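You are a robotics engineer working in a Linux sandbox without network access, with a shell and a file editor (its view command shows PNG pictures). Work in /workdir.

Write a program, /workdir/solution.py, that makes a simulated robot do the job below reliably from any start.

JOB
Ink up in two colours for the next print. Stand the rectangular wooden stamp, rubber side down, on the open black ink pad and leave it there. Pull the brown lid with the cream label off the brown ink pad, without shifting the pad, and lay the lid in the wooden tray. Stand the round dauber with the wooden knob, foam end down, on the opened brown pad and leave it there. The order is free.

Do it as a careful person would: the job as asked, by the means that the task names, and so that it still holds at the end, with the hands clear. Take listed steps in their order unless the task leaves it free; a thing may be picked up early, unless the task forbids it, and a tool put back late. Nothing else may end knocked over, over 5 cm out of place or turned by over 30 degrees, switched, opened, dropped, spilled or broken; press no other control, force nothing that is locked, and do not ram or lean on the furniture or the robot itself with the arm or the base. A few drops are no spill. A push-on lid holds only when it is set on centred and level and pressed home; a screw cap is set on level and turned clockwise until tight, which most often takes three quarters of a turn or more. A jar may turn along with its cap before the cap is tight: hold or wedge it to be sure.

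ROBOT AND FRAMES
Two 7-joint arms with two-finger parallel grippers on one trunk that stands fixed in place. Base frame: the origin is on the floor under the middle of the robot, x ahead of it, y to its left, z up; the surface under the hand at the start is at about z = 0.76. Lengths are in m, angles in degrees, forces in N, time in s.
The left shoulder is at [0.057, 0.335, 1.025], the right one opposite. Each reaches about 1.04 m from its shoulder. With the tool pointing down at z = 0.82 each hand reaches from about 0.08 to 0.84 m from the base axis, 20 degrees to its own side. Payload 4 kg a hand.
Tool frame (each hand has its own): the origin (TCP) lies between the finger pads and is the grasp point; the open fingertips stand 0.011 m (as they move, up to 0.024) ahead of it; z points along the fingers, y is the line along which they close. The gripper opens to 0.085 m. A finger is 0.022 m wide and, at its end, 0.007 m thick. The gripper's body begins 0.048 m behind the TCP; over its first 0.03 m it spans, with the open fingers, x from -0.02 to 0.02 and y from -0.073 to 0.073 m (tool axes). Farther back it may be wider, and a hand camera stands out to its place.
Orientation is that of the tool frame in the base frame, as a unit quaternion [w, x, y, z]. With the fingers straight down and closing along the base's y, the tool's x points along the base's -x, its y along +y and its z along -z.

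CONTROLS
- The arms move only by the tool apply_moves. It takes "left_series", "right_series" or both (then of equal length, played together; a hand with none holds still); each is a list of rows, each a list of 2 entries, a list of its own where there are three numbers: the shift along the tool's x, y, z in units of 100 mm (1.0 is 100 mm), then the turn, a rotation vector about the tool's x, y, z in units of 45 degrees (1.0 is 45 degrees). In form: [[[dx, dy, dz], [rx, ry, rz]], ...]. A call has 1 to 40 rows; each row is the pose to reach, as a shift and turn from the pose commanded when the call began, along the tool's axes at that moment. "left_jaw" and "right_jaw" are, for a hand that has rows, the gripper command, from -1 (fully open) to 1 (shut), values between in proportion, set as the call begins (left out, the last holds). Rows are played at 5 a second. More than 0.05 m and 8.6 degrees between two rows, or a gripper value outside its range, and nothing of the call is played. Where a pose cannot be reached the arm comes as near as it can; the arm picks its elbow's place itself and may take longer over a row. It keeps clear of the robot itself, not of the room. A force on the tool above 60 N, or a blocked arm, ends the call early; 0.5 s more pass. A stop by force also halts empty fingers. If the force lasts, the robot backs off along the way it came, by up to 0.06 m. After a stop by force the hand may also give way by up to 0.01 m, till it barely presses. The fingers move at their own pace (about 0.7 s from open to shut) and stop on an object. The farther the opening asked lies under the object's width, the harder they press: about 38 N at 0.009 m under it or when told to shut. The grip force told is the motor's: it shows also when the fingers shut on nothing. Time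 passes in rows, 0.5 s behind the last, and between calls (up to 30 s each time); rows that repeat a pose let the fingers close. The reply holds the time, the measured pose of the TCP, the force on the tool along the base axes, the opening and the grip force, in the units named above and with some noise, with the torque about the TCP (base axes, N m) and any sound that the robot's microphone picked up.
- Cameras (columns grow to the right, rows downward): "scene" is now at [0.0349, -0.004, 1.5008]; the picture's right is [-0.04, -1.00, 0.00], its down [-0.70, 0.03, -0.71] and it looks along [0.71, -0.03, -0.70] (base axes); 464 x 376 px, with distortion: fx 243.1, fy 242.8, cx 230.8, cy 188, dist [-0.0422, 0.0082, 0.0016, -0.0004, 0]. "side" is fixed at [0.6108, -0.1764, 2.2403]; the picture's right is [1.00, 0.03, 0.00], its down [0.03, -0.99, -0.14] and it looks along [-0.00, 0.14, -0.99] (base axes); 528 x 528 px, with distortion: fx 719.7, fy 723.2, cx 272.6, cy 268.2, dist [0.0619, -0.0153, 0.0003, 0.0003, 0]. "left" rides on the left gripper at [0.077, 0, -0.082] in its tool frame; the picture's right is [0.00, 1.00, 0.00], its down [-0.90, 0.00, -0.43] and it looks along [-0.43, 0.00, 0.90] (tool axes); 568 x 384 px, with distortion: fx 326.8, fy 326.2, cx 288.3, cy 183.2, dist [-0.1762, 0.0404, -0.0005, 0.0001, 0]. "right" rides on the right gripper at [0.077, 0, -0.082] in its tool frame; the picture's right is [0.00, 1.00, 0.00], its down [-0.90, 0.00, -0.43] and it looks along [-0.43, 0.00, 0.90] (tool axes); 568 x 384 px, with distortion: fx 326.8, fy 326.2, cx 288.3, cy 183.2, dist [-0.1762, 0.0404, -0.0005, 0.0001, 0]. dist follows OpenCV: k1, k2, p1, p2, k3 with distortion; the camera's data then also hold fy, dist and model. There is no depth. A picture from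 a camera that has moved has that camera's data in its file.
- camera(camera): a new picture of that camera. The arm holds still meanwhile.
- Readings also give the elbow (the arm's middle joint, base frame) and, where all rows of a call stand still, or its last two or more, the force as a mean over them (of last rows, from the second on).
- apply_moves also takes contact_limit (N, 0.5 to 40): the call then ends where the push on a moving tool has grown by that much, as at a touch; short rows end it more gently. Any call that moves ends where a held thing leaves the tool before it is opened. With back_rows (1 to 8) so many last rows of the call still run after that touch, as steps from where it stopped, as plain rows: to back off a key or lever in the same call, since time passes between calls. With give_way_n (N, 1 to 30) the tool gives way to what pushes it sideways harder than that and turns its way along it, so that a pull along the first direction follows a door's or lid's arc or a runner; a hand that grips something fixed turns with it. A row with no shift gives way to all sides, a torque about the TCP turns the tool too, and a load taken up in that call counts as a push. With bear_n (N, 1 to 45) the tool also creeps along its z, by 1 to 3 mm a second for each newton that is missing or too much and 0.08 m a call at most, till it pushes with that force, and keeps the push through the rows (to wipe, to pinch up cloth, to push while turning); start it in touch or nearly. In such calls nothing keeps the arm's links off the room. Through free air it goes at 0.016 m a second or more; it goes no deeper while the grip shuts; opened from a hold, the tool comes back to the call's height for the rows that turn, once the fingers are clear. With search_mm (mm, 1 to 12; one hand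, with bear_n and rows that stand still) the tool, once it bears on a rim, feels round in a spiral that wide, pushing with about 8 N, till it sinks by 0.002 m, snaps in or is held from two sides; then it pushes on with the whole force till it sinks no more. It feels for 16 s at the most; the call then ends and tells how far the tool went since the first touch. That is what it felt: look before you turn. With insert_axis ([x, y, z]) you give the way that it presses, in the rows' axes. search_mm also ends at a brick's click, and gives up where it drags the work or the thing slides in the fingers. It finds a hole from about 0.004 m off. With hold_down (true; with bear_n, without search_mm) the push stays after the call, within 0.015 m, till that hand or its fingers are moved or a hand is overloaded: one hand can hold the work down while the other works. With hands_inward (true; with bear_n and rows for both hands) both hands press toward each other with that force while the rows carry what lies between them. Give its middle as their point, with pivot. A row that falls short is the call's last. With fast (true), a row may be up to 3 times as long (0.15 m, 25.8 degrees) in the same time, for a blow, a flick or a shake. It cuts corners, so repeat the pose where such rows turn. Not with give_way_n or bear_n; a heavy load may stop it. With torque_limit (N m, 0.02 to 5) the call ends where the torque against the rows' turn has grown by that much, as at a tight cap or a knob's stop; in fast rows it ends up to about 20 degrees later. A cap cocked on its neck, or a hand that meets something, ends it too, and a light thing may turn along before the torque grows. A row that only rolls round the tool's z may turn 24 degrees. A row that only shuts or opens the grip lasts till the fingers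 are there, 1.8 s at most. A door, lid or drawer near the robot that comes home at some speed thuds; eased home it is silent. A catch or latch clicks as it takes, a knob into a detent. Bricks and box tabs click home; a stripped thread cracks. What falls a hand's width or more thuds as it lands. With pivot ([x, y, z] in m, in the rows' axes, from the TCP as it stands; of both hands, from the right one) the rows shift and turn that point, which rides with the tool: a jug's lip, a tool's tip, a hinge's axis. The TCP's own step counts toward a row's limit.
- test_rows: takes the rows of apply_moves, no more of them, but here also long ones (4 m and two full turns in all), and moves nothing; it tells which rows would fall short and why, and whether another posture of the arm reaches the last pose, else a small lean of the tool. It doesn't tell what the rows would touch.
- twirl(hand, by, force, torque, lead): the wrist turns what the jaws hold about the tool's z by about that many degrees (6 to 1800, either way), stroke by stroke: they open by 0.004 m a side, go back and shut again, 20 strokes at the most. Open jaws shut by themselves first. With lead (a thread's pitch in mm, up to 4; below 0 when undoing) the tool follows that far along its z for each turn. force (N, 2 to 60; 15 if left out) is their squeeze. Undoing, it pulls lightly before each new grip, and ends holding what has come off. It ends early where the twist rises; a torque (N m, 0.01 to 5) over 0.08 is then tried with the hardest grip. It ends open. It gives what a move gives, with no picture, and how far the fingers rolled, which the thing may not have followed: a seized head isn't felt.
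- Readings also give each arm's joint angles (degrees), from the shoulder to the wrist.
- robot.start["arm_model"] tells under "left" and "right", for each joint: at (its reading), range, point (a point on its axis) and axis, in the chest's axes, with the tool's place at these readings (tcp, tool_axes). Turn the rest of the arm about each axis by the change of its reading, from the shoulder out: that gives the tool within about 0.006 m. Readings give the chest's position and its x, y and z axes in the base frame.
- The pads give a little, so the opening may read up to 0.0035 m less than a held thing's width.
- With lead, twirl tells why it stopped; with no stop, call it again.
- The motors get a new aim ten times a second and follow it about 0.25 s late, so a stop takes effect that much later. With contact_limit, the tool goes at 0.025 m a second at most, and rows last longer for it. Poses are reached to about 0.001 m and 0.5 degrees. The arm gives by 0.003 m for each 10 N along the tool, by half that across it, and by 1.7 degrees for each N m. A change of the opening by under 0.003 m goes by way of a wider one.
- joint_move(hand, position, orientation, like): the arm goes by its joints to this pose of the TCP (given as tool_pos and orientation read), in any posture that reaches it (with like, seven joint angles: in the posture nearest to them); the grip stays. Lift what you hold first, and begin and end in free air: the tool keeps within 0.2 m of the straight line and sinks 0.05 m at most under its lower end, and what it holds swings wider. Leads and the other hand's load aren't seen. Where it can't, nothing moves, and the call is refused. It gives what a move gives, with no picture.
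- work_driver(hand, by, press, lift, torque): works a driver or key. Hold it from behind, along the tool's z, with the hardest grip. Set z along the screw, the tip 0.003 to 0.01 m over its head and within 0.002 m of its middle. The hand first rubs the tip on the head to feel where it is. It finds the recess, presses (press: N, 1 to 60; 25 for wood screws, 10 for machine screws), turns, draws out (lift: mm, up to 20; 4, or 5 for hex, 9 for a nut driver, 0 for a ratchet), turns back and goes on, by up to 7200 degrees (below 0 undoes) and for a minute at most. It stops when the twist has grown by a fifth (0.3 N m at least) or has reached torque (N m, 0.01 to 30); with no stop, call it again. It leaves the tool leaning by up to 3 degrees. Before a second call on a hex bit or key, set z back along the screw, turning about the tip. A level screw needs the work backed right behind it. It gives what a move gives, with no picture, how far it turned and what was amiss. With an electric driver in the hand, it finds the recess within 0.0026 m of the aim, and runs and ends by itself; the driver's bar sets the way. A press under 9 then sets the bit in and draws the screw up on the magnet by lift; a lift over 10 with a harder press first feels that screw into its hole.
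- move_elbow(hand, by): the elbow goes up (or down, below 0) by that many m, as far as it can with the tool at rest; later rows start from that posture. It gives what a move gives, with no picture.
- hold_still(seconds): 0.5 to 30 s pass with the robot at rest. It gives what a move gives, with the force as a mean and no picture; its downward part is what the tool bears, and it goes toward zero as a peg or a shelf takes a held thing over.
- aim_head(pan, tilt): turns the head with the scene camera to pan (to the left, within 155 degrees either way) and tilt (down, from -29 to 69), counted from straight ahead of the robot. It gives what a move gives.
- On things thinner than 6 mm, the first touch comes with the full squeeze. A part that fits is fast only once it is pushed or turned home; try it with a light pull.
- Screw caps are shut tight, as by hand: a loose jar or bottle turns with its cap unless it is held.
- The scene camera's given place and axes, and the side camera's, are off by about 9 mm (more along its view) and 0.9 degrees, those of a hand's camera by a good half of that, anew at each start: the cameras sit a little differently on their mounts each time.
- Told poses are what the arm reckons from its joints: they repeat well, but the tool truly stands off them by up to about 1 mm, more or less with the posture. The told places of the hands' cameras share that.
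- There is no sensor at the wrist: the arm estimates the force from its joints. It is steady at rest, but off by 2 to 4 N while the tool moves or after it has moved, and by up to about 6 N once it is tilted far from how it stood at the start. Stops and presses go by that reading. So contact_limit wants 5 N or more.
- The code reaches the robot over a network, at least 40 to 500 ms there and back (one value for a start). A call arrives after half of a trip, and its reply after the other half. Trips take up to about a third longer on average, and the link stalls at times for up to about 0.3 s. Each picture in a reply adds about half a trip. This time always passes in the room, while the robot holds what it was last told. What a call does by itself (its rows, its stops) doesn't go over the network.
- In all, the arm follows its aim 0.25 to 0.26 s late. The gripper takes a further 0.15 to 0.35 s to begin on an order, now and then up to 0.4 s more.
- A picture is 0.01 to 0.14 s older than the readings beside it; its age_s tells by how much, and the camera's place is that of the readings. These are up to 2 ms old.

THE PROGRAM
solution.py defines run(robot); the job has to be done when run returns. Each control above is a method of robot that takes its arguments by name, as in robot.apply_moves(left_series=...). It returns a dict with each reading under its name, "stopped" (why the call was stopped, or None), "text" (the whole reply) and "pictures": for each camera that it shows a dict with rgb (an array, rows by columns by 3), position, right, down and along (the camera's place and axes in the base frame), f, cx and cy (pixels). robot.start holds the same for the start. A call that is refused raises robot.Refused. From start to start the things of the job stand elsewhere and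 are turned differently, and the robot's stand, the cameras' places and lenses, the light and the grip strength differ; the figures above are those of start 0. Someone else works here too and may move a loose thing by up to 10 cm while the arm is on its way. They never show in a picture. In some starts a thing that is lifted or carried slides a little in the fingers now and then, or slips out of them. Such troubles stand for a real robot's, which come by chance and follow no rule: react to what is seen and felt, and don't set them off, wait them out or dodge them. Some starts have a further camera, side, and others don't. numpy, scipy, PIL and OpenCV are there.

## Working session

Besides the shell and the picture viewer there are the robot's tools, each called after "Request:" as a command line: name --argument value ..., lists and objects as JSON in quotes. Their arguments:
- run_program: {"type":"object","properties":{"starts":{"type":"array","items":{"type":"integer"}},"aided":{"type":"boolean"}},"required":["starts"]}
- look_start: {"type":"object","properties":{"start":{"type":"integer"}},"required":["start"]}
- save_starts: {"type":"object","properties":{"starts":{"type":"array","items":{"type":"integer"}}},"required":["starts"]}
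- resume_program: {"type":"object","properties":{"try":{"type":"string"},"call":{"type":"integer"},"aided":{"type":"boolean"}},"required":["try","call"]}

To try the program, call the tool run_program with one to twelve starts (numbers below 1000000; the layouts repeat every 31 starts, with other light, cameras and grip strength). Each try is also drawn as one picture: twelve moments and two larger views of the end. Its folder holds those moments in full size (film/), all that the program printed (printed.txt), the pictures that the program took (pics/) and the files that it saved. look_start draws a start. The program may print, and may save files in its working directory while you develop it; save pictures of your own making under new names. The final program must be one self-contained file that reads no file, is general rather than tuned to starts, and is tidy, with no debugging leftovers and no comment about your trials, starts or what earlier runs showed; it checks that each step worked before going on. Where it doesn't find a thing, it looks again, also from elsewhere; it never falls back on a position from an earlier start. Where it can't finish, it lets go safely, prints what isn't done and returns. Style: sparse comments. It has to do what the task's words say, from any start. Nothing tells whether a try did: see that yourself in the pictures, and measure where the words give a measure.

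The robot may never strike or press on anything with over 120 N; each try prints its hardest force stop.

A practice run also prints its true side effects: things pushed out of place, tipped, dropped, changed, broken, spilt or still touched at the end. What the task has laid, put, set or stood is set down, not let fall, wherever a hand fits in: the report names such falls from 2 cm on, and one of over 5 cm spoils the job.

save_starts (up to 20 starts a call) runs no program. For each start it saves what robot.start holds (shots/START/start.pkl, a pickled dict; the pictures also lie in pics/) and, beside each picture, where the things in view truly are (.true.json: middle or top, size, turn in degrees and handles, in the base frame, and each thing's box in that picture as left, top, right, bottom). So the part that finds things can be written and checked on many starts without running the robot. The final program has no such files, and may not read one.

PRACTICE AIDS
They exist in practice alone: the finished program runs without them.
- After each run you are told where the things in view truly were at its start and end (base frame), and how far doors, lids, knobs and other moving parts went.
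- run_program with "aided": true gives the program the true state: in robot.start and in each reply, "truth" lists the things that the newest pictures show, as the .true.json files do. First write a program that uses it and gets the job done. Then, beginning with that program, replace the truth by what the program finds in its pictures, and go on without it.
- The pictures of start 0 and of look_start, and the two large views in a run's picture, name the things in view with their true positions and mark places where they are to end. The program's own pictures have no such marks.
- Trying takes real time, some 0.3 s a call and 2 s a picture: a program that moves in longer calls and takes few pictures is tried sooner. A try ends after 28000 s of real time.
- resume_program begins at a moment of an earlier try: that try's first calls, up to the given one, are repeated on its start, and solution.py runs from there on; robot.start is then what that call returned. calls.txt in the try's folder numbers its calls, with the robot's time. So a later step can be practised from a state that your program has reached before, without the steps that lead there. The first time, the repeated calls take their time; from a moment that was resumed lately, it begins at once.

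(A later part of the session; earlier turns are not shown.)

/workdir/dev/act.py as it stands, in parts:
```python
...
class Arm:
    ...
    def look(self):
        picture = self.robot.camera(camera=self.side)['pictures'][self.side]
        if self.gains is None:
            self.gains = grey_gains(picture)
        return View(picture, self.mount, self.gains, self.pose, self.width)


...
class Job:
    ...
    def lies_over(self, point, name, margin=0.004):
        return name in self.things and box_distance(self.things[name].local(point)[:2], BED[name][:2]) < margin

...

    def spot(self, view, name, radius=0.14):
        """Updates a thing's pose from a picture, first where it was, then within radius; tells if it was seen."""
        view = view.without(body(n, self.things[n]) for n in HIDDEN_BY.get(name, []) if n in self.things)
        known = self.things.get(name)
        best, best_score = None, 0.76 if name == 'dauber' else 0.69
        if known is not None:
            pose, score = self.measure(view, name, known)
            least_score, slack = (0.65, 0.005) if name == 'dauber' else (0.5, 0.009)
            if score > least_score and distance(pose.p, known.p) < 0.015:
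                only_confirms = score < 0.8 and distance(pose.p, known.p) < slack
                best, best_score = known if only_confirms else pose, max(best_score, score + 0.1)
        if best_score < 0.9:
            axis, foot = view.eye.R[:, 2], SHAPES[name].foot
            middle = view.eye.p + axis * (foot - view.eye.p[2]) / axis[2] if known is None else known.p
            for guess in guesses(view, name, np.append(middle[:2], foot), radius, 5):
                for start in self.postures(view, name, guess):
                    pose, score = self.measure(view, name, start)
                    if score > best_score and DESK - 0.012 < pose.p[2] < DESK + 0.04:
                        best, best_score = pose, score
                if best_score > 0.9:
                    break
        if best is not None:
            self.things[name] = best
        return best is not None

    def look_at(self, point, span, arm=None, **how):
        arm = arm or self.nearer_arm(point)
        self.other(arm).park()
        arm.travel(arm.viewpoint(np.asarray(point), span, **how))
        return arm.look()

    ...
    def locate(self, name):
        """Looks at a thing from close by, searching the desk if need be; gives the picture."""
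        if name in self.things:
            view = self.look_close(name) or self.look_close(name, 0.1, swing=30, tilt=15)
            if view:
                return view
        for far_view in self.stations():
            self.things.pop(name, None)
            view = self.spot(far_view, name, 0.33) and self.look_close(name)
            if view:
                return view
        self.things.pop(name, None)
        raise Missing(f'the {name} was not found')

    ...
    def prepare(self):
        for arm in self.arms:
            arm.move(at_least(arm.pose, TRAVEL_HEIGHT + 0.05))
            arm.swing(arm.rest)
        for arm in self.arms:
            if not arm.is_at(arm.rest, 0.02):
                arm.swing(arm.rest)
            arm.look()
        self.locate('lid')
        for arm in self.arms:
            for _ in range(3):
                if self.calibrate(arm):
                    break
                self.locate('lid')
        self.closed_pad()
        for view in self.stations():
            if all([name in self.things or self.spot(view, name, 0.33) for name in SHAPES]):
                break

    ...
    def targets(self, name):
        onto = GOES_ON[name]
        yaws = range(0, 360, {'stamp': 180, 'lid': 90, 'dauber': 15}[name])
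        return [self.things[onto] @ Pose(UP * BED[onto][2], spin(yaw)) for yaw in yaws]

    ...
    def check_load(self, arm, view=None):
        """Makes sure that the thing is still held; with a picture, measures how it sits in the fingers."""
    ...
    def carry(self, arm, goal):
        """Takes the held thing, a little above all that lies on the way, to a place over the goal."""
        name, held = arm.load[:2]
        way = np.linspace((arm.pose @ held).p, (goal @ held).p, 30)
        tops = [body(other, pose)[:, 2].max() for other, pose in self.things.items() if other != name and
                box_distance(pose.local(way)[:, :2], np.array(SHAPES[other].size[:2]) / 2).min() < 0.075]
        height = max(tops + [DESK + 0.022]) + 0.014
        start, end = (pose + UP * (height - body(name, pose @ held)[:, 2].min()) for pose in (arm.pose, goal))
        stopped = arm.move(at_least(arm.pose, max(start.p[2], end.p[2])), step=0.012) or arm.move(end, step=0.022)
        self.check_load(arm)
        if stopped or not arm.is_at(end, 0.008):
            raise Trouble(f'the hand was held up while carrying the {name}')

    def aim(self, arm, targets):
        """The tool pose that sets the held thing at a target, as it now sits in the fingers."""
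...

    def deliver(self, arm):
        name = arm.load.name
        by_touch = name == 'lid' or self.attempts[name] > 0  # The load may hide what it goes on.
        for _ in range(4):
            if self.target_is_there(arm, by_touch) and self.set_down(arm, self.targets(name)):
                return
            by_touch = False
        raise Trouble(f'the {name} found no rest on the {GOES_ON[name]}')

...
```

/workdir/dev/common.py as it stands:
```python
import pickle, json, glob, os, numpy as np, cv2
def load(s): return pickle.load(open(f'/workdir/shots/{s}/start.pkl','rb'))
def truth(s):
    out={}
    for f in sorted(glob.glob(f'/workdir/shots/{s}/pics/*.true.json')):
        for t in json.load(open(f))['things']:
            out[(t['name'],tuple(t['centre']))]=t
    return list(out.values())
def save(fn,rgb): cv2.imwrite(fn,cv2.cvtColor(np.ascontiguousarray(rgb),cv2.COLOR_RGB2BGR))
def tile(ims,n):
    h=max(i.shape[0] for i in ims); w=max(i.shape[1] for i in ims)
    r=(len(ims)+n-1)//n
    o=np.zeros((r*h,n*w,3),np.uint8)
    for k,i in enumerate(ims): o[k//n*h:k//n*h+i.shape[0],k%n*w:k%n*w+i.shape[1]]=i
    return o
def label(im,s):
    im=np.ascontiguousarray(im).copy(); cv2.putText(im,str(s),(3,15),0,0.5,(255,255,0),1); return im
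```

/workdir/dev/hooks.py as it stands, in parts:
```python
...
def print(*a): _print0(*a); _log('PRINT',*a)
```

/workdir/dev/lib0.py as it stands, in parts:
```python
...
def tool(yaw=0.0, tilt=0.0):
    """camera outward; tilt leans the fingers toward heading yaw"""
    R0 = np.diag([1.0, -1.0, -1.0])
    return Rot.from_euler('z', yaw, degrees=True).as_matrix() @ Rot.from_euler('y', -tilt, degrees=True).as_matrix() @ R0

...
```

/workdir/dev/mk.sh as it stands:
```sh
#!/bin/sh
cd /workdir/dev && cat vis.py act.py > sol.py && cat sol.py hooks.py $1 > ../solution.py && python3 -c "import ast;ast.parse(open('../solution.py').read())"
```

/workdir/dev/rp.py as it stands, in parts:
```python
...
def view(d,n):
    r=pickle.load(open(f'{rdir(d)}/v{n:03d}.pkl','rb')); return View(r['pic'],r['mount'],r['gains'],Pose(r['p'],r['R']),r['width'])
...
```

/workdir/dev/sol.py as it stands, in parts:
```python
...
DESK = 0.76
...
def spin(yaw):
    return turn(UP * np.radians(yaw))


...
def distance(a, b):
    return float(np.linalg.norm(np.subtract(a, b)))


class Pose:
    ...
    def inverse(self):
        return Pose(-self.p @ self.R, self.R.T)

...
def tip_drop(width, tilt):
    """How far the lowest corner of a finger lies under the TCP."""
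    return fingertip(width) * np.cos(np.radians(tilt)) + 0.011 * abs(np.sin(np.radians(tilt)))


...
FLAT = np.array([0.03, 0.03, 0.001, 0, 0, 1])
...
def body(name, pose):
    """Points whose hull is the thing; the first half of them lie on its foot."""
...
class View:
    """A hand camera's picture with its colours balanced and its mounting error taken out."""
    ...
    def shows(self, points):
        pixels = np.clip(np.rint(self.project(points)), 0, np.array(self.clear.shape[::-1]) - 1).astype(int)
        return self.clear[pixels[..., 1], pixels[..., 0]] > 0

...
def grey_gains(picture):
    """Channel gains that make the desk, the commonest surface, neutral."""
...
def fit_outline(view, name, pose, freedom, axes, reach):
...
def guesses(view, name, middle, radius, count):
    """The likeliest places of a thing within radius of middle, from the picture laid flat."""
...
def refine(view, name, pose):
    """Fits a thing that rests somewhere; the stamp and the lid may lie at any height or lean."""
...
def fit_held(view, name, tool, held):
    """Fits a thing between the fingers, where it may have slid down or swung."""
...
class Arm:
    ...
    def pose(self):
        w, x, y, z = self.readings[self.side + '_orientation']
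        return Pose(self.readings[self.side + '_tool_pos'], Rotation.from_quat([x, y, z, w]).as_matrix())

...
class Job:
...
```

View /workdir/dev/sheet.png

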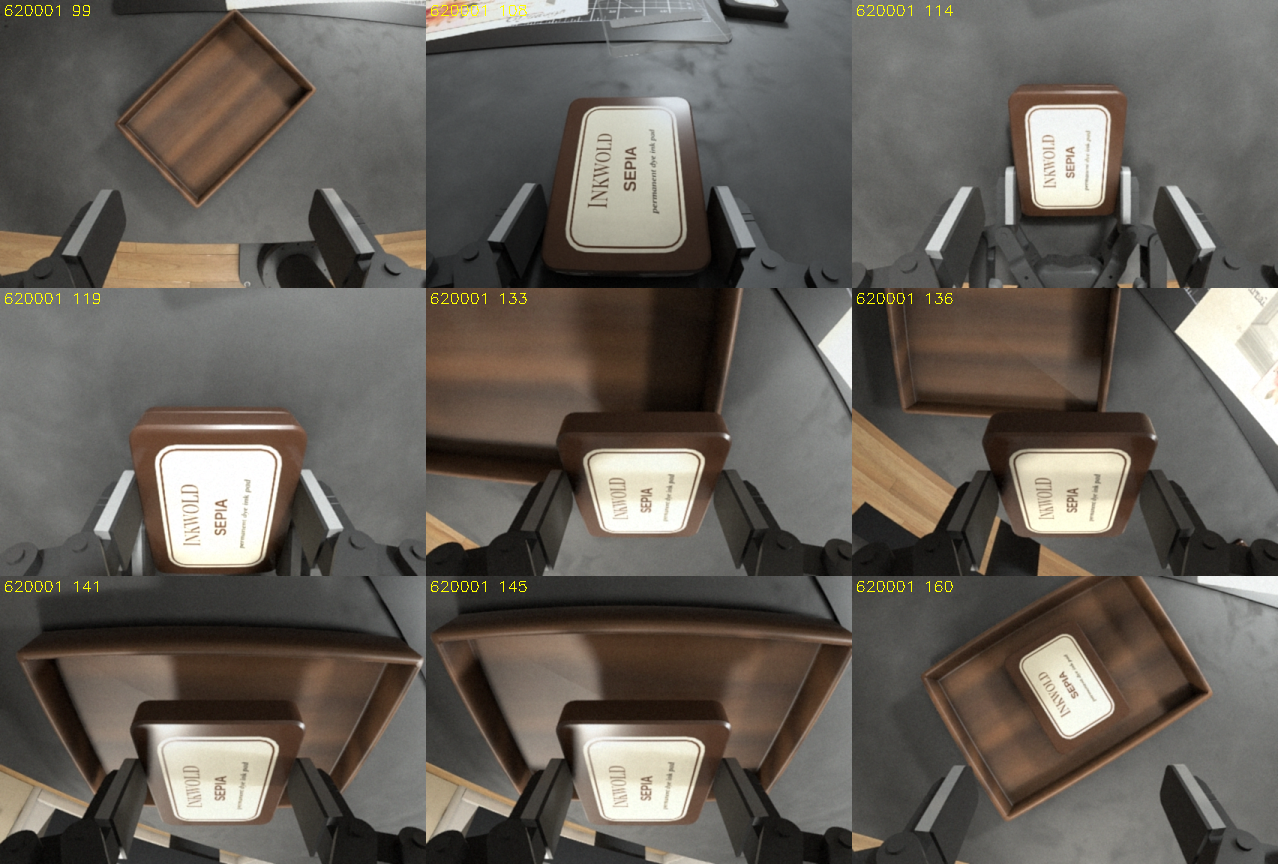

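View /workdir/dev/sheet2.png

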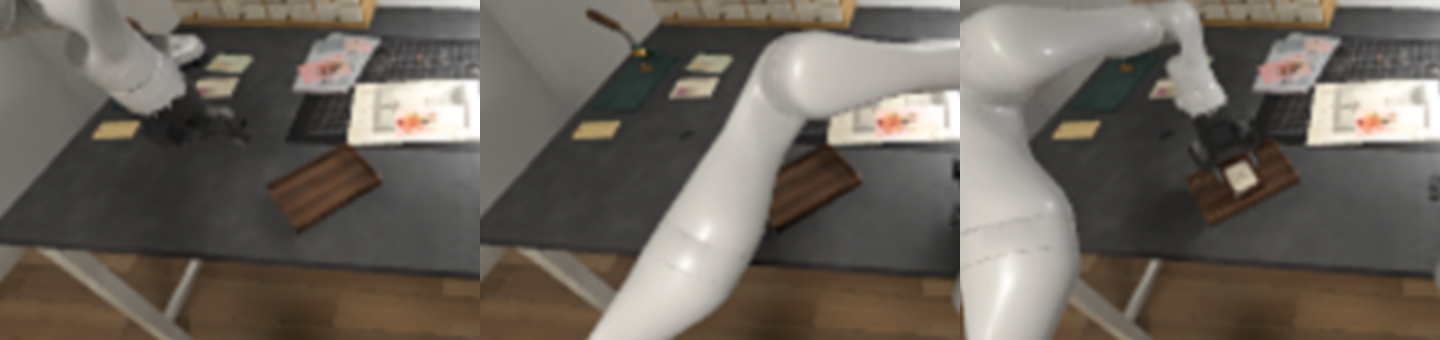

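```bash
cd /workdir/dev && cat > x10.py <<'E'
def run(robot):
    job=Job(robot); arm=job.arms[0]
    def tr():
        t=robot.camera(camera='left')['truth']+robot.camera(camera='scene')['truth']
        d={x['name']:(x['centre'],x.get('tilt')) for x in t if x['name'] in ('ink pad lid','tray for finished cards') and x['centre'][0]<0.7}
        print(np.round(arm.pose.p,3),round(arm.pose.yaw),round(arm.width,4),round(arm.squeeze),d)
    tr()
E
cat sol.py x10.py > ../solution.py
```

```text
(no output)
```

Request:
resume_program --try "033_start620001" --call 106 --aided true

```text
start 620001: the program ran to its end; ended at 203 s after 2 calls; force stops 0; side effects: sepia pad/cap is still touched; picture: runs/034_start620001/film.png
truly, at the start (base frame, m): wooden stamp middle [0.815, 0.133, 0.776], turned -90.0 degrees; black ink pad middle [0.859, -0.059, 0.771], turned -74.0 degrees; sepia ink pad middle [0.59, -0.05, 0.768], turned 0.0 degrees; tray for finished cards middle [0.594, 0.334, 0.772], turned -46.0 degrees; ink dauber middle [0.656, -0.249, 0.795], turned 145.0 degrees; ink pad lid middle [0.59, -0.05, 0.775], turned 0.0 degrees; pink ledger card middle [0.815, 0.133, 0.763], turned -82.0 degrees; square acrylic block middle [0.752, -0.072, 0.77], turned -77.0 degrees; long lettering stamp middle [0.752, -0.072, 0.764], turned 103.0 degrees; scrap paper sheet middle [0.856, 0.172, 0.763], its own corners [[0.722, 0.319, 0.763], [0.765, -0.004, 0.763], [0.989, 0.026, 0.763], [0.946, 0.349, 0.763]], 100% lying open; white tag middle [0.74, -0.51, 0.76], turned -96.0 degrees
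truly, at the end (base frame, m): wooden stamp middle [0.859, -0.06, 0.792], turned -73.0 degrees; black ink pad middle [0.86, -0.059, 0.771], turned -74.0 degrees; sepia ink pad middle [0.589, -0.048, 0.768], turned -1.0 degrees; tray for finished cards middle [0.594, 0.334, 0.772], turned -46.0 degrees; ink dauber middle [0.656, -0.249, 0.795], turned 145.0 degrees; ink pad lid middle [0.59, -0.048, 0.807], turned 0.0 degrees; square acrylic block middle [0.752, -0.072, 0.77], turned -77.0 degrees; long lettering stamp middle [0.752, -0.072, 0.764], turned 103.0 degrees; ink pad lid middle [0.814, -0.178, 0.766], turned -4.0 degrees; pink ledger card middle [0.815, 0.134, 0.763], turned -82.0 degrees; small monogram stamp middle [0.928, -0.099, 0.764], turned -106.0 degrees; scrap paper sheet middle [0.856, 0.172, 0.763], its own corners [[0.722, 0.319, 0.763], [0.765, -0.004, 0.763], [0.989, 0.026, 0.763], [0.946, 0.349, 0.763]], 100% lying open; grey pear stamp middle [0.94, -0.145, 0.765], turned -90.0 degrees; postcard lettering stamp middle [0.971, -0.047, 0.764], turned -165.0 degrees; grey key stamp middle [0.976, -0.156, 0.764], turned -90.0 degrees; pink label stamp middle [0.997, -0.096, 0.765], turned 147.0 degrees
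truly, parts that move: heat tool switch slides from 0 (shut) to 12 (open) mm: 0 at the start, 0 to 0 on the way, 0 at the end
[ 0.602 -0.048  0.821] 0 0.0692 25 {'tray for finished cards': ([0.594, 0.334, 0.772], 0), 'ink pad lid': ([0.59, -0.048, 0.807], 0)}
```

Request:
resume_program --try "033_start620001" --call 107 --aided true

```text
start 620001: the program ran to its end; ended at 207 s after 2 calls; force stops 0; side effects: sepia pad/cap is still touched; picture: runs/035_start620001/film.png
truly, at the start (base frame, m): wooden stamp middle [0.815, 0.133, 0.776], turned -90.0 degrees; black ink pad middle [0.859, -0.059, 0.771], turned -74.0 degrees; sepia ink pad middle [0.59, -0.05, 0.768], turned 0.0 degrees; tray for finished cards middle [0.594, 0.334, 0.772], turned -46.0 degrees; ink dauber middle [0.656, -0.249, 0.795], turned 145.0 degrees; ink pad lid middle [0.59, -0.05, 0.775], turned 0.0 degrees; pink ledger card middle [0.815, 0.133, 0.763], turned -82.0 degrees; square acrylic block middle [0.752, -0.072, 0.77], turned -77.0 degrees; long lettering stamp middle [0.752, -0.072, 0.764], turned 103.0 degrees; scrap paper sheet middle [0.856, 0.172, 0.763], its own corners [[0.722, 0.319, 0.763], [0.765, -0.004, 0.763], [0.989, 0.026, 0.763], [0.946, 0.349, 0.763]], 100% lying open; white tag middle [0.74, -0.51, 0.76], turned -96.0 degrees
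truly, at the end (base frame, m): wooden stamp middle [0.859, -0.06, 0.792], turned -73.0 degrees; black ink pad middle [0.86, -0.059, 0.771], turned -74.0 degrees; sepia ink pad middle [0.589, -0.048, 0.768], turned -1.0 degrees; tray for finished cards middle [0.598, 0.347, 0.772], turned -47.0 degrees; ink dauber middle [0.656, -0.249, 0.795], turned 145.0 degrees; ink pad lid middle [0.598, 0.339, 0.798], turned 45.0 degrees; square acrylic block middle [0.752, -0.072, 0.77], turned -77.0 degrees; long lettering stamp middle [0.752, -0.072, 0.764], turned 103.0 degrees; pink ledger card middle [0.815, 0.134, 0.763], turned -82.0 degrees; scrap paper sheet middle [0.856, 0.172, 0.763], its own corners [[0.722, 0.319, 0.763], [0.765, -0.004, 0.763], [0.989, 0.026, 0.763], [0.946, 0.349, 0.763]], 100% lying open; 11 Janvier 1896 date stamp middle [0.944, 0.384, 0.769], turned -80.0 degrees; No 7 number stamp middle [0.941, 0.428, 0.769], turned -80.0 degrees; ink pad lid middle [0.814, -0.178, 0.766], turned -4.0 degrees; Fevrier month stamp middle [0.967, 0.378, 0.769], turned -80.0 degrees; 1937 year stamp middle [0.991, 0.369, 0.769], turned -82.0 degrees; craft mat middle [0.949, 0.166, 0.761], turned -90.0 degrees
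[0.607 0.348 0.821] 45 0.0688 24 {'tray for finished cards': ([0.598, 0.347, 0.772], 0), 'ink pad lid': ([0.598, 0.339, 0.798], 8)}
```

```bash
cd /workdir/dev && python3 - <<'E'
s=open('act.py').read()
old="        height = max(tops + [DESK + 0.022]) + 0.014\n"
new="        height = max(tops + [DESK + 0.022]) + (0.021 if name == 'lid' else 0.014)\n"
assert old in s; s=s.replace(old,new)
old='''    def deliver(self, arm):
        name = arm.load.name
'''
new='''    def approach_tray(self, arm):
        """Stops short of the tray's wall to measure the lid: if it has sagged, it has to be carried higher."""
        path = arm.path([self.aim(arm, self.targets('lid'))], 0.005, 7)
        outside = [pose for pose in path if not self.lies_over((pose @ arm.load.held).p, 'tray', 0.065)]
        if outside:
            self.carry(arm, outside[-1])
        self.check_load(arm, arm.look())

    def deliver(self, arm):
        name = arm.load.name
        if name == 'lid':
            self.approach_tray(arm)
'''
assert old in s; s=s.replace(old,new)
open('act.py','w').write(s)
E
cat hooks.py | head -70; cat > t1.py <<'E'
import json,cv2
exec(open('sol.py').read())
def pic(n):
    j=json.load(open(f'/workdir/runs/033_start620001/pics/{n:03d}_left.json')); j['rgb']=cv2.imread(f'/workdir/runs/033_start620001/pics/{n:03d}_left.png')[...,::-1].copy(); return j
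g=grey_gains(pic(7))
cam=Pose((0.077,0,-0.082),np.column_stack([(0,1,0),(-0.903,0,-0.43),(-0.43,0,0.903)]))
for n in (119,133,136,141):
    p=pic(n); told=Pose(p['position'],np.column_stack([p[k] for k in ('right','down','along')])); tool=told@cam.inverse()
    v=View(p,np.zeros(6),g,tool,0.069)
    held=Pose((0.009,0,0.0024+tip_drop(0.067,0)),np.diag([-1.,1,-1]))
    pose,sc=fit_held(v,'lid',tool,held); h=tool.inverse()@pose
    print(n,round(sc,2),np.round(h.p,4),round(pose.lean,1),round(body('lid',pose)[:,2].min(),4),np.round(tool.p,3))
E
./mk.sh; python3 t1.py
```

```text
# ---- dev hooks
import pickle, time, sys as _sys
_N=[0]
def _log(*a):
    with open('log.txt','a') as f: f.write(' '.join(str(x) for x in a)+'\n')
def _ps(p): return None if p is None else f'{np.round(p.p,4).tolist()} y{p.yaw:.1f} l{p.lean:.1f}'
def _who():
    f=_sys._getframe(2); o=[]
    while f and len(o)<3:
        n=f.f_code.co_name
        if not n.startswith('_') and n not in('move','play','<lambda>'): o.append(n)
        f=f.f_back
    return '<'.join(o)
def _state(a):
    r=a.readings; s=a.side
    return f"{s[0]} t{r['clock']:.0f} {r[s+'_tool_pos']} y{a.pose.yaw:.0f} t{180-a.pose.lean:.0f} F{r[s+'_ft_force']} w{a.width} g{a.squeeze} q{[round(x) for x in r[s+'_joint angles']]} {r.get('stopped') or ''} {[l for l in r.get('text','').split(chr(10)) if 'heard' in l or 'out of reach' in l] or ''}"
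def _wrap(cls,name,after):
    old=getattr(cls,name)
    def _new(self,*a,**k):
        out=old(self,*a,**k); after(self,out,*a,**k); return out
    setattr(cls,name,_new)
_wrap(Arm,'play',lambda s,o,*a,**k:_log(' ',_who(),_state(s)))
_wrap(Arm,'swing',lambda s,o,*a,**k:_log('  swing',_state(s)))
def _pic(s,v):
    v.n=_N[0]; pickle.dump(dict(pic=v.picture,mount=s.mount,gains=s.gains,p=s.pose.p,R=s.pose.R,width=s.width,side=s.side),open(f'v{_N[0]:03d}.pkl','wb')); _N[0]+=1
_wrap(Arm,'look',_pic)
_S=[]
_fit0=fit
def fit(views,name,pose,*a,**k):
    out=_fit0(views,name,pose,*a,**k); _S.append(round(out[1],2)); return out
def _sp(s,o,view,name,*a,**k):
    _log('SPOT',view.n,name,o,_ps(s.things.get(name)),_S[:],_who()); _S.clear()
_wrap(Job,'spot',_sp)
def _ld(s,o,arm,view=None):
    if view is not None: _log('LOAD',view.n,arm.load.name,o,np.round(arm.load.held.p,4).tolist(),_ps(arm.pose@arm.load.held),_S[:]); _S.clear()
_wrap(Job,'check_load',_ld)
_wrap(Job,'calibrate',lambda s,o,arm:_log('CAL',arm.side,o,np.round(arm.mount*1000,1).tolist(),_ps(s.things['lid'])))
_wrap(Job,'is_placed',lambda s,o,name:_log('PLACED',name,o,GOES_ON[name] in s.things and _ps(s.things[GOES_ON[name]].inverse()@s.things[name])))
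_wrap(Job,'take',lambda s,o,arm,name,g:_log('GRIP',name,arm.side,_ps(g.pose),np.round(g[1:],3).tolist()))
_wrap(Job,'hold_pad',lambda s,o,arm,g:_log('GRIP hold',arm.side,_ps(g.pose),np.round(g[1:],3).tolist()))
_wrap(Job,'shift',lambda s,o,name,t:_log('GRIP shifted',name,_ps(s.things[name])))
def _lw(s,o,goal,step=0.005,force=7):
    if o and step==0.002 and s.load: _log('TOUCH',s.load.name,round((s.pose.p[2]-goal.p[2]-0.012)*1000,1))
_wrap(Arm,'lower',_lw)
_T=[0]
def _rc(s,o,*a):
    _T[0]+=1
    if not o: _log('TEST',s.side,o,_who())
_wrap(Arm,'reaches',_rc)
_print0=print
def print(*a): _print0(*a); _log('PRINT',*a)
119 1.0 [-0.0064  0.0003  0.0095] 0.3 0.7766 [ 0.601 -0.049  0.787]
133 1.0 [-0.0036  0.0004  0.0211] 16.7 0.7862 [0.606 0.348 0.821]
136 1.0 [-0.0036  0.0004  0.0211] 16.7 0.886 [0.606 0.347 0.921]
141 0.97 [-0.0037  0.0004  0.0212] 0.0 0.8081 [0.62  0.444 0.828]
```

Request:
run_program --starts '[620001,620017]' --aided true

```text
start 620001: the program ran to its end; ended at 377 s after 201 calls; force stops 0; side effects: none; picture: runs/036_start620001/film.png
truly, at the start (base frame, m): wooden stamp middle [0.815, 0.133, 0.776], turned -90.0 degrees; black ink pad middle [0.859, -0.059, 0.771], turned -74.0 degrees; sepia ink pad middle [0.59, -0.05, 0.768], turned 0.0 degrees; tray for finished cards middle [0.594, 0.334, 0.772], turned -46.0 degrees; ink dauber middle [0.656, -0.249, 0.795], turned 145.0 degrees; ink pad lid middle [0.59, -0.05, 0.775], turned 0.0 degrees; pink ledger card middle [0.815, 0.133, 0.763], turned -82.0 degrees; square acrylic block middle [0.752, -0.072, 0.77], turned -77.0 degrees; long lettering stamp middle [0.752, -0.072, 0.764], turned 103.0 degrees; scrap paper sheet middle [0.856, 0.172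, 0.763], its own corners [[0.722, 0.319, 0.763], [0.765, -0.004, 0.763], [0.989, 0.026, 0.763], [0.946, 0.349, 0.763]], 100% lying open; white tag middle [0.74, -0.51, 0.76], turned -96.0 degrees
truly, at the end (base frame, m): wooden stamp middle [0.858, -0.06, 0.792], turned -74.0 degrees; black ink pad middle [0.86, -0.059, 0.771], turned -73.0 degrees; sepia ink pad middle [0.589, -0.05, 0.768], turned 0.0 degrees; tray for finished cards middle [0.594, 0.334, 0.772], turned -46.0 degrees; ink dauber middle [0.59, -0.055, 0.812], turned 160.0 degrees; ink pad lid middle [0.592, 0.332, 0.771], turned 44.0 degrees; white tag middle [0.74, -0.51, 0.76], turned -96.0 degrees; heat tool cord middle [0.662, -0.696, 0.765]; kraft backing card middle [0.735, -0.65, 0.76], turned -86.0 degrees; heat tool switch middle [0.86, -0.521, 0.82], slid to 0.0 (shut 0.0, open 0.012)
truly, parts that move: heat tool switch slides from 0 (shut) to 12 (open) mm: 0 at the start, 0 to 0 on the way, 0 at the end
All three steps are done.

start 620017: the program ran to its end; ended at 292 s after 181 calls; force stops 0; side effects: none; picture: runs/036_start620017/film.png
truly, at the start (base frame, m): wooden stamp middle [0.715, 0.183, 0.776], turned -90.0 degrees; black ink pad middle [0.759, -0.009, 0.771], turned -74.0 degrees; sepia ink pad middle [0.49, 0.0, 0.768], turned 0.0 degrees; tray for finished cards middle [0.474, 0.177, 0.772], turned 131.0 degrees; ink dauber middle [0.541, -0.289, 0.795], turned 87.0 degrees; ink pad lid middle [0.49, 0.0, 0.775], turned 0.0 degrees; ink pad lid middle [0.714, -0.128, 0.766], turned -4.0 degrees; square acrylic block middle [0.652, -0.021, 0.77], turned -77.0 degrees; long lettering stamp middle [0.652, -0.021, 0.764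], turned 103.0 degrees; white tag middle [0.64, -0.46, 0.76], turned -96.0 degrees; long acrylic block middle [0.82, -0.25, 0.765], turned -6.0 degrees; grey pear stamp middle [0.84, -0.095, 0.765], turned -90.0 degrees; small monogram stamp middle [0.828, -0.049, 0.764], turned -106.0 degrees; heat tool middle [0.76, -0.458, 0.788], turned -90.0 degrees; grey key stamp middle [0.876, -0.106, 0.764], turned -90.0 degrees; manila tag middle [0.635, 0.955, 0.76], turned -82.0 degrees
truly, at the end (base frame, m): wooden stamp middle [0.759, -0.01, 0.792], turned -74.0 degrees; black ink pad middle [0.76, -0.01, 0.771], turned -73.0 degrees; sepia ink pad middle [0.489, 0.0, 0.768], turned 0.0 degrees; tray for finished cards middle [0.474, 0.177, 0.772], turned 131.0 degrees; ink dauber middle [0.487, -0.001, 0.812], turned 117.0 degrees; white tag middle [0.64, -0.46, 0.76], turned -96.0 degrees; ink pad lid middle [0.473, 0.178, 0.771], turned -49.0 degrees; heat tool cord middle [0.562, -0.646, 0.765]; kraft backing card middle [0.635, -0.6, 0.76], turned -86.0 degrees; heat tool middle [0.76, -0.458, 0.788], turned -90.0 degrees; pink ledger card middle [0.716, 0.183, 0.763], turned -82.0 degrees; scrap paper sheet middle [0.755, 0.222, 0.763], its own corners [[0.622, 0.369, 0.763], [0.665, 0.046, 0.763], [0.889, 0.076, 0.763], [0.846, 0.399, 0.763]], 100% lying open; heat tool plug middle [0.795, -0.673, 0.835], turned 180.0 degrees; ink pad lid middle [0.714, -0.128, 0.766], turned -4.0 degrees
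dauber: the dauber slipped out of the fingers
All three steps are done.
```

```bash
cd /workdir/runs; for d in 036_*; do echo $d; grep -n "LOAD.* lid\|PRINT\|GRIP\|TOUCH" $d/log.txt | cut -c1-170; done
```

```text
036_start620001
89:GRIP stamp right [0.0, 0.0, 0.0308] y90.0 l130.0 [0.065, 0.085, 1.167]
101:TOUCH stamp 0.0
128:GRIP hold right [-0.025, 0.0, 0.0194] y0.0 l120.0 [0.068, 0.079, 0.108]
134:LOAD 38 lid True [-0.0091, 0.0, 0.0207] [0.5913, -0.0498, 0.7669] y0.4 l0.4 [1.0]
135:GRIP lid left [0.009, 0.0, 0.0195] y0.0 l180.0 [0.068, 0.079, 0.353]
146:LOAD 39 lid True [-0.009, 0.0001, 0.0207] [0.5923, 0.1603, 0.807] y24.9 l0.2 [0.9]
149:LOAD 40 lid True [-0.0093, 0.0002, 0.0208] [0.6014, 0.3422, 0.8053] y44.4 l0.2 [0.9]
155:LOAD 42 lid True [-0.0091, 0.0003, 0.0207] [0.5938, 0.3329, 0.8065] y44.8 l0.3 [0.92]
160:TOUCH lid -0.7
183:GRIP dauber right [0.0, 0.0, 0.0633] y15.0 l180.0 [0.025, 0.055, 0.0]
195:TOUCH dauber 3.8
218:PRINT All three steps are done.
036_start620017
54:GRIP stamp left [0.0, 0.0, 0.0313] y90.0 l160.0 [0.065, 0.085, 0.167]
66:TOUCH stamp -0.6
93:GRIP hold right [-0.018, 0.0, 0.0194] y0.0 l120.0 [0.068, 0.079, 1.516]
99:LOAD 27 lid True [-0.016, -0.0001, 0.0212] [0.4897, -0.0003, 0.7671] y-0.1 l0.2 [1.0]
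100:GRIP lid left [0.016, 0.0, 0.0195] y0.0 l180.0 [0.068, 0.079, 0.255]
110:LOAD 28 lid True [-0.0156, 0.0007, 0.0244] [0.4903, -0.0006, 0.793] y0.0 l5.8 [1.0]
113:LOAD 29 lid True [-0.0151, 0.0007, 0.0242] [0.4979, 0.1479, 0.8064] y-48.8 l0.5 [1.0]
117:LOAD 30 lid True [-0.0146, 0.0007, 0.0261] [0.4731, 0.1779, 0.8038] y-49.4 l4.7 [1.0]
122:TOUCH lid -0.8
145:GRIP dauber right [0.0, 0.0, 0.0633] y0.0 l180.0 [0.025, 0.055, 0.0]
148:PRINT dauber: the dauber slipped out of the fingers
165:GRIP dauber right [0.0, 0.0, 0.0633] y30.0 l180.0 [0.025, 0.055, 0.0]
177:TOUCH dauber 3.0
198:PRINT All three steps are done.
```

```bash
cd /workdir/runs; python3 - <<'E'
import re,glob,numpy as np
for name,half in (('stamp',0.017),('dauber',0.017),('lid',0.046)):
    out=[]
    for f in sorted(glob.glob('0[123][0-9]_*/log.txt')):
        r=int(f[:3])
        if r<17 or r in (21,22,23,26,28,29,30,31,32): continue
        for l in open(f):
            m=re.match(r'LOAD \d+ %s True \[.*?\] \[(.*?)\] y\S+ l(\S+)'%name,l)
            if m:
                z=float(m[1].split(',')[2]); lean=float(m[2])
                if z>0.772 and lean<45: out.append((round(z-half*np.sin(np.radians(lean)),4),lean,f[:-8]))
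    out.sort(); print(name,len(out),out[:7])
E
grep -v "^  " 036_start620001/log.txt | grep -n "False\|TEST" | cut -c1-200
```

```text
stamp 76 [(np.float64(0.789), 9.3, '025_start4112'), (np.float64(0.7929), 4.3, '025_start5149'), (np.float64(0.7931), 2.7, '025_start6186'), (np.float64(0.7931), 3.2, '018_start22'), (np.float64(0.7935), 2.6, '017_start15'), (np.float64(0.7937), 2.6, '025_start1001'), (np.float64(0.7938), 2.4, '018_start26')]
dauber 93 [(np.float64(0.7841), 4.8, '017_start15'), (np.float64(0.7848), 5.2, '017_start13'), (np.float64(0.7915), 2.4, '018_start21'), (np.float64(0.7932), 0.9, '017_start18'), (np.float64(0.7937), 1.9, '017_start20'), (np.float64(0.794), 0.9, '017_start17'), (np.float64(0.7941), 0.4, '024_start104')]
lid 86 [(np.float64(0.7738), 4.5, '017_start14'), (np.float64(0.7884), 5.8, '036_start620017'), (np.float64(0.7897), 5.6, '017_start13'), (np.float64(0.7904), 4.7, '017_start15'), (np.float64(0.7929), 4.1, '018_start25'), (np.float64(0.7933), 3.8, '018_start16'), (np.float64(0.7935), 3.8, '025_start10334')]
13:SPOT 12 stamp False None [0.0, 0.0, 0.06, 0.07, 0.0, 0.0, 0.33, 0.0, 0.0, 0.0] prepare<work<run
14:SPOT 12 black pad False None [0.2, 0.03, 0.08, 0.0, 0.0] prepare<work<run
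16:SPOT 12 dauber False None [0.42, 0.18, 0.02, 0.1, 0.0, 0.02, 0.0, 0.0, 0.4, 0.44] prepare<work<run
17:SPOT 13 stamp False None [0.11, 0.0, 0.0, 0.0, 0.0, 0.0, 0.0, 0.0, 0.0, 0.0] prepare<work<run
18:SPOT 13 black pad False None [0.24, 0.15, 0.21, 0.0, 0.0] prepare<work<run
21:SPOT 14 black pad False None [0.65, 0.22, 0.2, 0.0, 0.0] prepare<work<run
22:SPOT 15 black pad False None [0.65, 0.12, 0.14, 0.05, 0.09] prepare<work<run
23:SPOT 16 black pad False None [0.38, 0.0, 0.14, 0.0, 0.31] prepare<work<run
24:SPOT 17 black pad False None [0.08, 0.08, 0.17, 0.03, 0.39] prepare<work<run
25:SPOT 18 black pad False None [0.0, 0.0, 0.13, 0.0, 0.0] prepare<work<run
26:SPOT 19 black pad False None [0.0, 0.09, 0.0, 0.14, 0.38] prepare<work<run
27:SPOT 20 black pad False None [0.17, 0.08, 0.1, 0.05, 0.1] prepare<work<run
28:SPOT 21 black pad False None [0.2, 0.02, 0.0, 0.1, 0.04] prepare<work<run
29:SPOT 22 black pad False None [0.18, 0.26, 0.08, 0.0, 0.0] prepare<work<run
30:SPOT 23 black pad False None [0.12, 0.24, 0.0, 0.0, 0.0] prepare<work<run
31:SPOT 24 black pad False None [0.18, 0.27, 0.35, 0.05, 0.09] prepare<work<run
34:PLACED stamp False [-0.207, 0.0128, 0.0006] y-15.9 l0.0
47:PLACED lid False [0.2705, -0.2733, 0.0091] y45.0 l0.0
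57:SPOT 40 tray False [0.5936, 0.3348, 0.76] y-45.3 l0.0 [0.0, 0.12, 0.0, 0.38, 0.0, 0.06] target_is_there<deliver<place
65:PLACED dauber False [0.0656, -0.1983, 0.0] y0.3 l0.0
```

```bash
cd /workdir/dev; grep -v "^  " ../runs/036_start620001/log.txt | sed -n 30,42p | cut -c1-170; python3 rp.py 3 0.75 036_start620001:14,15,17,20,24,25; cat rp.py | head -30
```

```text
SPOT 23 black pad False None [0.12, 0.24, 0.0, 0.0, 0.0] prepare<work<run
SPOT 24 black pad False None [0.18, 0.27, 0.35, 0.05, 0.09] prepare<work<run
SPOT 25 black pad True [0.8615, -0.0693, 0.762] y-73.8 l0.0 [0.69, 0.0, 0.2, 0.0, 0.0] prepare<work<run
SPOT 26 stamp True [0.8159, 0.133, 0.7626] y-89.7 l0.0 [1.0, 1.0] look_close<locate<is_placed
PLACED stamp False [-0.207, 0.0128, 0.0006] y-15.9 l0.0
SPOT 27 black pad True [0.858, -0.0588, 0.762] y-73.8 l0.0 [0.72, 1.0] look_close<locate<place
SPOT 28 stamp True [0.8159, 0.1338, 0.7636] y-90.4 l0.0 [1.0, 1.0] confirm<take<place
LOAD 29 stamp True [-0.0219, -0.0001, 0.0187] [0.816, 0.1343, 0.7656] y-90.1 l2.7 [0.96]
GRIP stamp right [0.0, 0.0, 0.0308] y90.0 l130.0 [0.065, 0.085, 1.167]
LOAD 30 stamp True [-0.0227, -0.0005, 0.0184] [0.7701, -0.0801, 0.7957] y-74.3 l1.3 [0.97]
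SPOT 30 black pad True [0.858, -0.0588, 0.762] y-73.8 l0.0 [0.67, 0.67, 0.09, 0.1, 0.21, 0.26] target_is_there<deliver<place
LOAD 31 stamp True [-0.0223, -0.0002, 0.0187] [0.8593, -0.0586, 0.7958] y-73.9 l0.4 [0.96]
TOUCH stamp 0.0
import sys,re,glob,pickle
sys.path.insert(0,'/workdir/dev')
from common import save,tile,label
from sol import *
def rdir(d): return sorted(glob.glob('/workdir/runs/*'+d))[-1]
def view(d,n):
    r=pickle.load(open(f'{rdir(d)}/v{n:03d}.pkl','rb')); return View(r['pic'],r['mount'],r['gains'],Pose(r['p'],r['R']),r['width'])
def spots(d,n):
    out=[]
    for l in open(rdir(d)+'/log.txt'):
        m=re.match(rf'(SPOT|LOAD) {n} (.*?) (True|False) (?:\[[^\]]*\] )?(\[[^\]]*\]) y(\S+) l(\S+)',l)
        if m: out.append((m[2],Pose(eval(m[4]),spin(float(m[5]))),m[3]))
    return out
def draw(v,items,k=1,crop=None):
    im=cv2.resize(v.picture['rgb'],None,fx=k,fy=k,interpolation=cv2.INTER_CUBIC)
    for name,p,ok in items:
        sh=SHAPES[name]; P=DAUBER_RINGS[[1,5]].reshape(-1,3) if name=='dauber' else outline(sh.mark)[0]+UP*sh.size[2]
        for q in (v.project(p.apply(P))+0.5)*k-0.5: cv2.circle(im,(int(round(q[0])),int(round(q[1]))),0 if k<2 else 1,(0,255,0) if ok=='True' else (255,0,0),-1)
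    return im
if __name__=='__main__':
    cols=int(sys.argv[1]); k=float(sys.argv[2]); ims=[]
    for a in sys.argv[3:]:
        d,ix=a.split(':')
        for n in map(int,ix.split(',')): ims.append(label(draw(view(d,n),spots(d,n),k),f'{d} {n}'))
    save('/workdir/dev/sheet.png',tile(ims,cols))
```

View /workdir/dev/sheet.png

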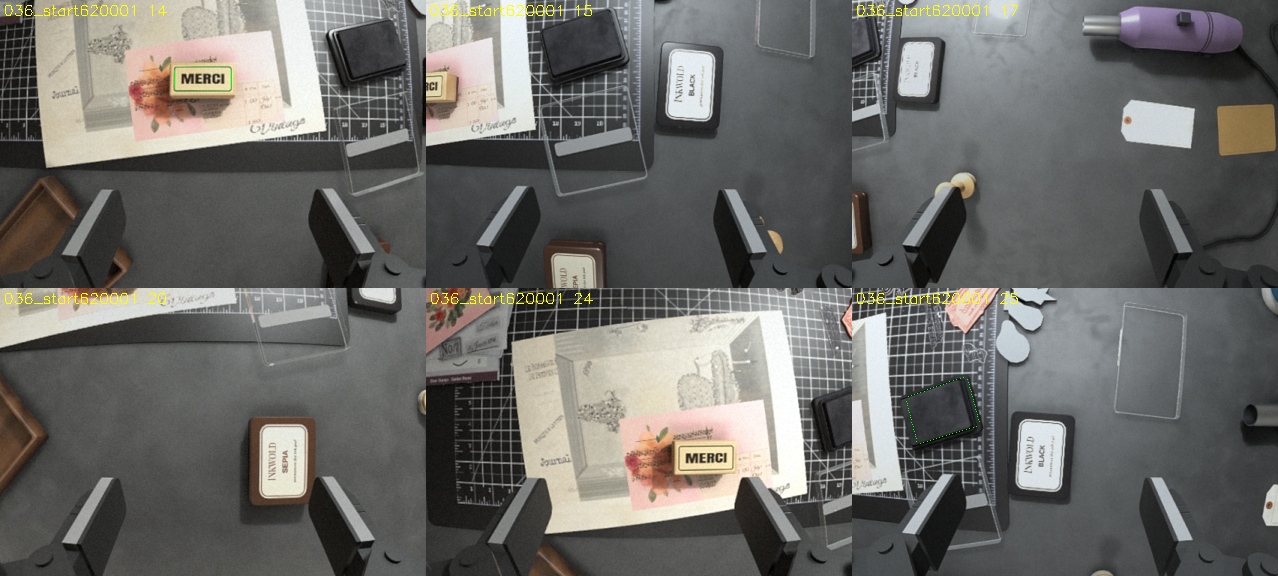

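```bash
cd /workdir/dev; cat > t2.py <<'E'
from rp import *
T=Pose((0.858,-0.0588,0.762),spin(-73.8))
for n in (14,15,25):
    v=view('036_start620001',n)
    p,s=refine(v,'black pad',T); print(n,'from truth',round(s,2),np.round(p.p,4))
    axis=v.eye.R[:,2]; mid=v.eye.p+axis*(0.762-v.eye.p[2])/axis[2]
    g=guesses(v,'black pad',mid,0.33,5)[0]; print('   guess',np.round(g.p,4),round(g.yaw))
    for r in (0.004,0.01,0.016):
        p,s=fit_outline(v,'black pad',g,FLAT,np.eye(3),r); print('   ',r,round(s,2),np.round(p.p,4),round(p.yaw,1))
E
python3 t2.py; cd ../runs; python3 - <<'E'
import re,glob,collections
H=collections.defaultdict(list)
for f in sorted(glob.glob('0[123][0-9]_*/log.txt')):
    r=int(f[:3])
    if r<18: continue
    for l in open(f):
        m=re.match(r'SPOT (\d+) (.*?) (True|False) .*?(\[[^\[]*\]) (prepare|locate)',l)
        if m and eval(m[4]): H[m[2],m[3]].append((max(eval(m[4])),f[:-8],int(m[1])))
for k in sorted(H):
    v=sorted(H[k],reverse=k[1]=='False'); print(k,len(v),[x[0] for x in v[:22]])
print([x for x in sorted(H['black pad','False'],reverse=True)[:14]])
E
```

```text
14 from truth 0.71 [ 0.8609 -0.0606  0.762 ]
   guess [ 0.8506 -0.0485  0.762 ] -68
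    0.004 0.31 [ 0.8532 -0.0502  0.7586] -73.2
    0.01 0.65 [ 0.8575 -0.0487  0.7589] -73.1
    0.016 0.67 [ 0.8577 -0.0491  0.7581] -72.8
15 from truth 0.83 [ 0.8596 -0.0586  0.762 ]
   guess [ 0.8489 -0.0591  0.762 ] -68
    0.004 0.65 [ 0.8493 -0.0621  0.76  ] -73.3
    0.01 0.9 [ 0.8498 -0.0682  0.7797] -73.5
    0.016 0.9 [ 0.8499 -0.0681  0.7795] -73.5
25 from truth 0.79 [ 0.8589 -0.0598  0.762 ]
   guess [ 0.8563 -0.068   0.762 ] -75
    0.004 0.42 [ 0.8573 -0.0681  0.7562] -73.8
    0.01 0.69 [ 0.8615 -0.0693  0.7629] -73.8
    0.016 0.69 [ 0.8616 -0.0693  0.7626] -73.9
('black pad', 'False') 162 [0.68, 0.68, 0.67, 0.67, 0.67, 0.67, 0.65, 0.65, 0.65, 0.65, 0.64, 0.64, 0.64, 0.61, 0.58, 0.51, 0.43, 0.42, 0.42, 0.42, 0.42, 0.42]
('black pad', 'True') 54 [0.69, 0.69, 0.69, 0.69, 0.69, 0.71, 0.71, 0.71, 0.71, 0.71, 0.72, 0.72, 0.74, 0.74, 0.74, 0.74, 0.76, 0.76, 0.76, 0.78, 0.78, 0.79]
('dauber', 'False') 395 [0.75, 0.7, 0.69, 0.68, 0.67, 0.67, 0.67, 0.67, 0.66, 0.66, 0.66, 0.66, 0.66, 0.66, 0.65, 0.65, 0.65, 0.65, 0.65, 0.65, 0.64, 0.64]
('dauber', 'True') 63 [0.76, 0.77, 0.77, 0.77, 0.78, 0.79, 0.79, 0.81, 0.81, 0.81, 0.81, 0.82, 0.82, 0.82, 0.83, 0.83, 0.83, 0.84, 0.84, 0.84, 0.84, 0.84]
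('lid', 'False') 1 [1.0]
('lid', 'True') 54 [1.0, 1.0, 1.0, 1.0, 1.0, 1.0, 1.0, 1.0, 1.0, 1.0, 1.0, 1.0, 1.0, 1.0, 1.0, 1.0, 1.0, 1.0, 1.0, 1.0, 1.0, 1.0]
('stamp', 'False') 110 [0.5, 0.44, 0.42, 0.42, 0.37, 0.36, 0.34, 0.33, 0.33, 0.31, 0.31, 0.31, 0.31, 0.3, 0.28, 0.28, 0.26, 0.26, 0.26, 0.26, 0.25, 0.22]
('stamp', 'True') 54 [0.91, 0.94, 0.97, 0.99, 1.0, 1.0, 1.0, 1.0, 1.0, 1.0, 1.0, 1.0, 1.0, 1.0, 1.0, 1.0, 1.0, 1.0, 1.0, 1.0, 1.0, 1.0]
('tray', 'True') 54 [0.74, 0.75, 0.75, 0.86, 0.89, 0.89, 0.89, 0.89, 0.89, 0.91, 0.91, 0.91, 0.91, 0.92, 0.92, 0.93, 0.93, 0.93, 0.93, 0.94, 0.94, 0.94]
[(0.68, '025_start11371', 14), (0.68, '020_start26', 14), (0.67, '032_start20', 14), (0.67, '029_start2', 15), (0.67, '024_start30', 14), (0.67, '018_start21', 14), (0.65, '036_start620001', 15), (0.65, '036_start620001', 14), (0.65, '026_start5', 15), (0.65, '025_start5149', 14), (0.64, '029_start20', 14), (0.64, '026_start1', 14), (0.64, '018_start26', 14), (0.61, '018_start25', 14)]
```

```bash
cd /workdir/dev; cat > t3.py <<'E'
import sys,os
from rp import *
class R: start={}
rng=np.random.default_rng(0)
rows={'far':[], 'close':[]}; dz=[]
files=[f for f in sorted(glob.glob('/workdir/runs/0[123][0-9]_*/log.txt')) if int(f.split('/')[3][:3]) in (18,20,24,25,36)]
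for f in files:
    d=f.split('/')[3]; L=open(f).read().split('\n'); T=None
    for l in L:
        m=re.match(r'SPOT (\d+) black pad True (\[.*?\]) y(\S+) .*look_close<locate<place',l)
        if m: T=Pose(eval(m[2]),spin(float(m[3]))); nc=int(m[1]); break
    if T is None: continue
    for l in L:
        m=re.match(r'SPOT (\d+) black pad .* prepare',l)
        if m:
            v=view(d,int(m[1])); 
            if not v.shows(body('black pad',T)).all(): continue
            j=Job(R()); ok=j.spot(v,'black pad',0.33,*([0.14] if len(sys.argv)>1 else []))
            rows['far'].append(round(distance(j.things['black pad'].p,T.p)*1000) if ok else -1)
    v=view(d,nc)
    for a in (0,90,180,270):
        j=Job(R()); j.things['black pad']=T+spin(a+T.yaw)[:,0]*0.011; ok=j.spot(v,'black pad')
        rows['close'].append(round(distance(j.things['black pad'].p,T.p)*1000) if ok else -1)
import collections
for k,v in rows.items(): print(k,sorted(collections.Counter(v).items()))
E
time python3 t3.py
```

```text
far [(-1, 11), (0, 2), (1, 6), (2, 2), (3, 2), (10, 1), (11, 1), (12, 1), (15, 1), (17, 4), (18, 5), (19, 1), (23, 1)]
close [(0, 114), (2, 2), (4, 4)]
real	0m47.:00s
user	0m45.724s
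sys	0m2.576s
```

```bash
cd /workdir/dev && python3 - <<'E'
s=open('act.py').read()
def rep(a,b):
    global s
    assert s.count(a)==1,a
    s=s.replace(a,b)
rep("def spot(self, view, name, radius=0.14):","def spot(self, view, name, radius=0.14, lenience=0.0):")
rep("best, best_score = None, 0.76 if name == 'dauber' else 0.69\n","best, best_score = None, (0.76 if name == 'dauber' else 0.69) - lenience\n")
rep("""        return best is not None

""","""        return best is not None

    def glimpse(self, view, name):
        \"\"\"Searches a whole picture taken from afar, where the black pad's groove shows only faintly.\"\"\"
        return self.spot(view, name, 0.33, 0.14 if name == 'black pad' else 0.0)

""")
rep("self.spot(far_view, name, 0.33)","self.glimpse(far_view, name)")
rep("name in self.things or self.spot(view, name, 0.33) for","name in self.things or self.glimpse(view, name) for")
open('act.py','w').write(s)
E
./mk.sh; python3 t3.py 1; cp sol.py ../solution.py; awk 'length>120{print FILENAME": "FNR}' sol.py
```

```text
far [(-1, 4), (0, 2), (1, 6), (2, 2), (3, 2), (9, 1), (10, 3), (11, 1), (12, 2), (13, 3), (15, 1), (17, 4), (18, 5), (19, 1), (23, 1)]
close [(0, 114), (2, 2), (4, 4)]
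```

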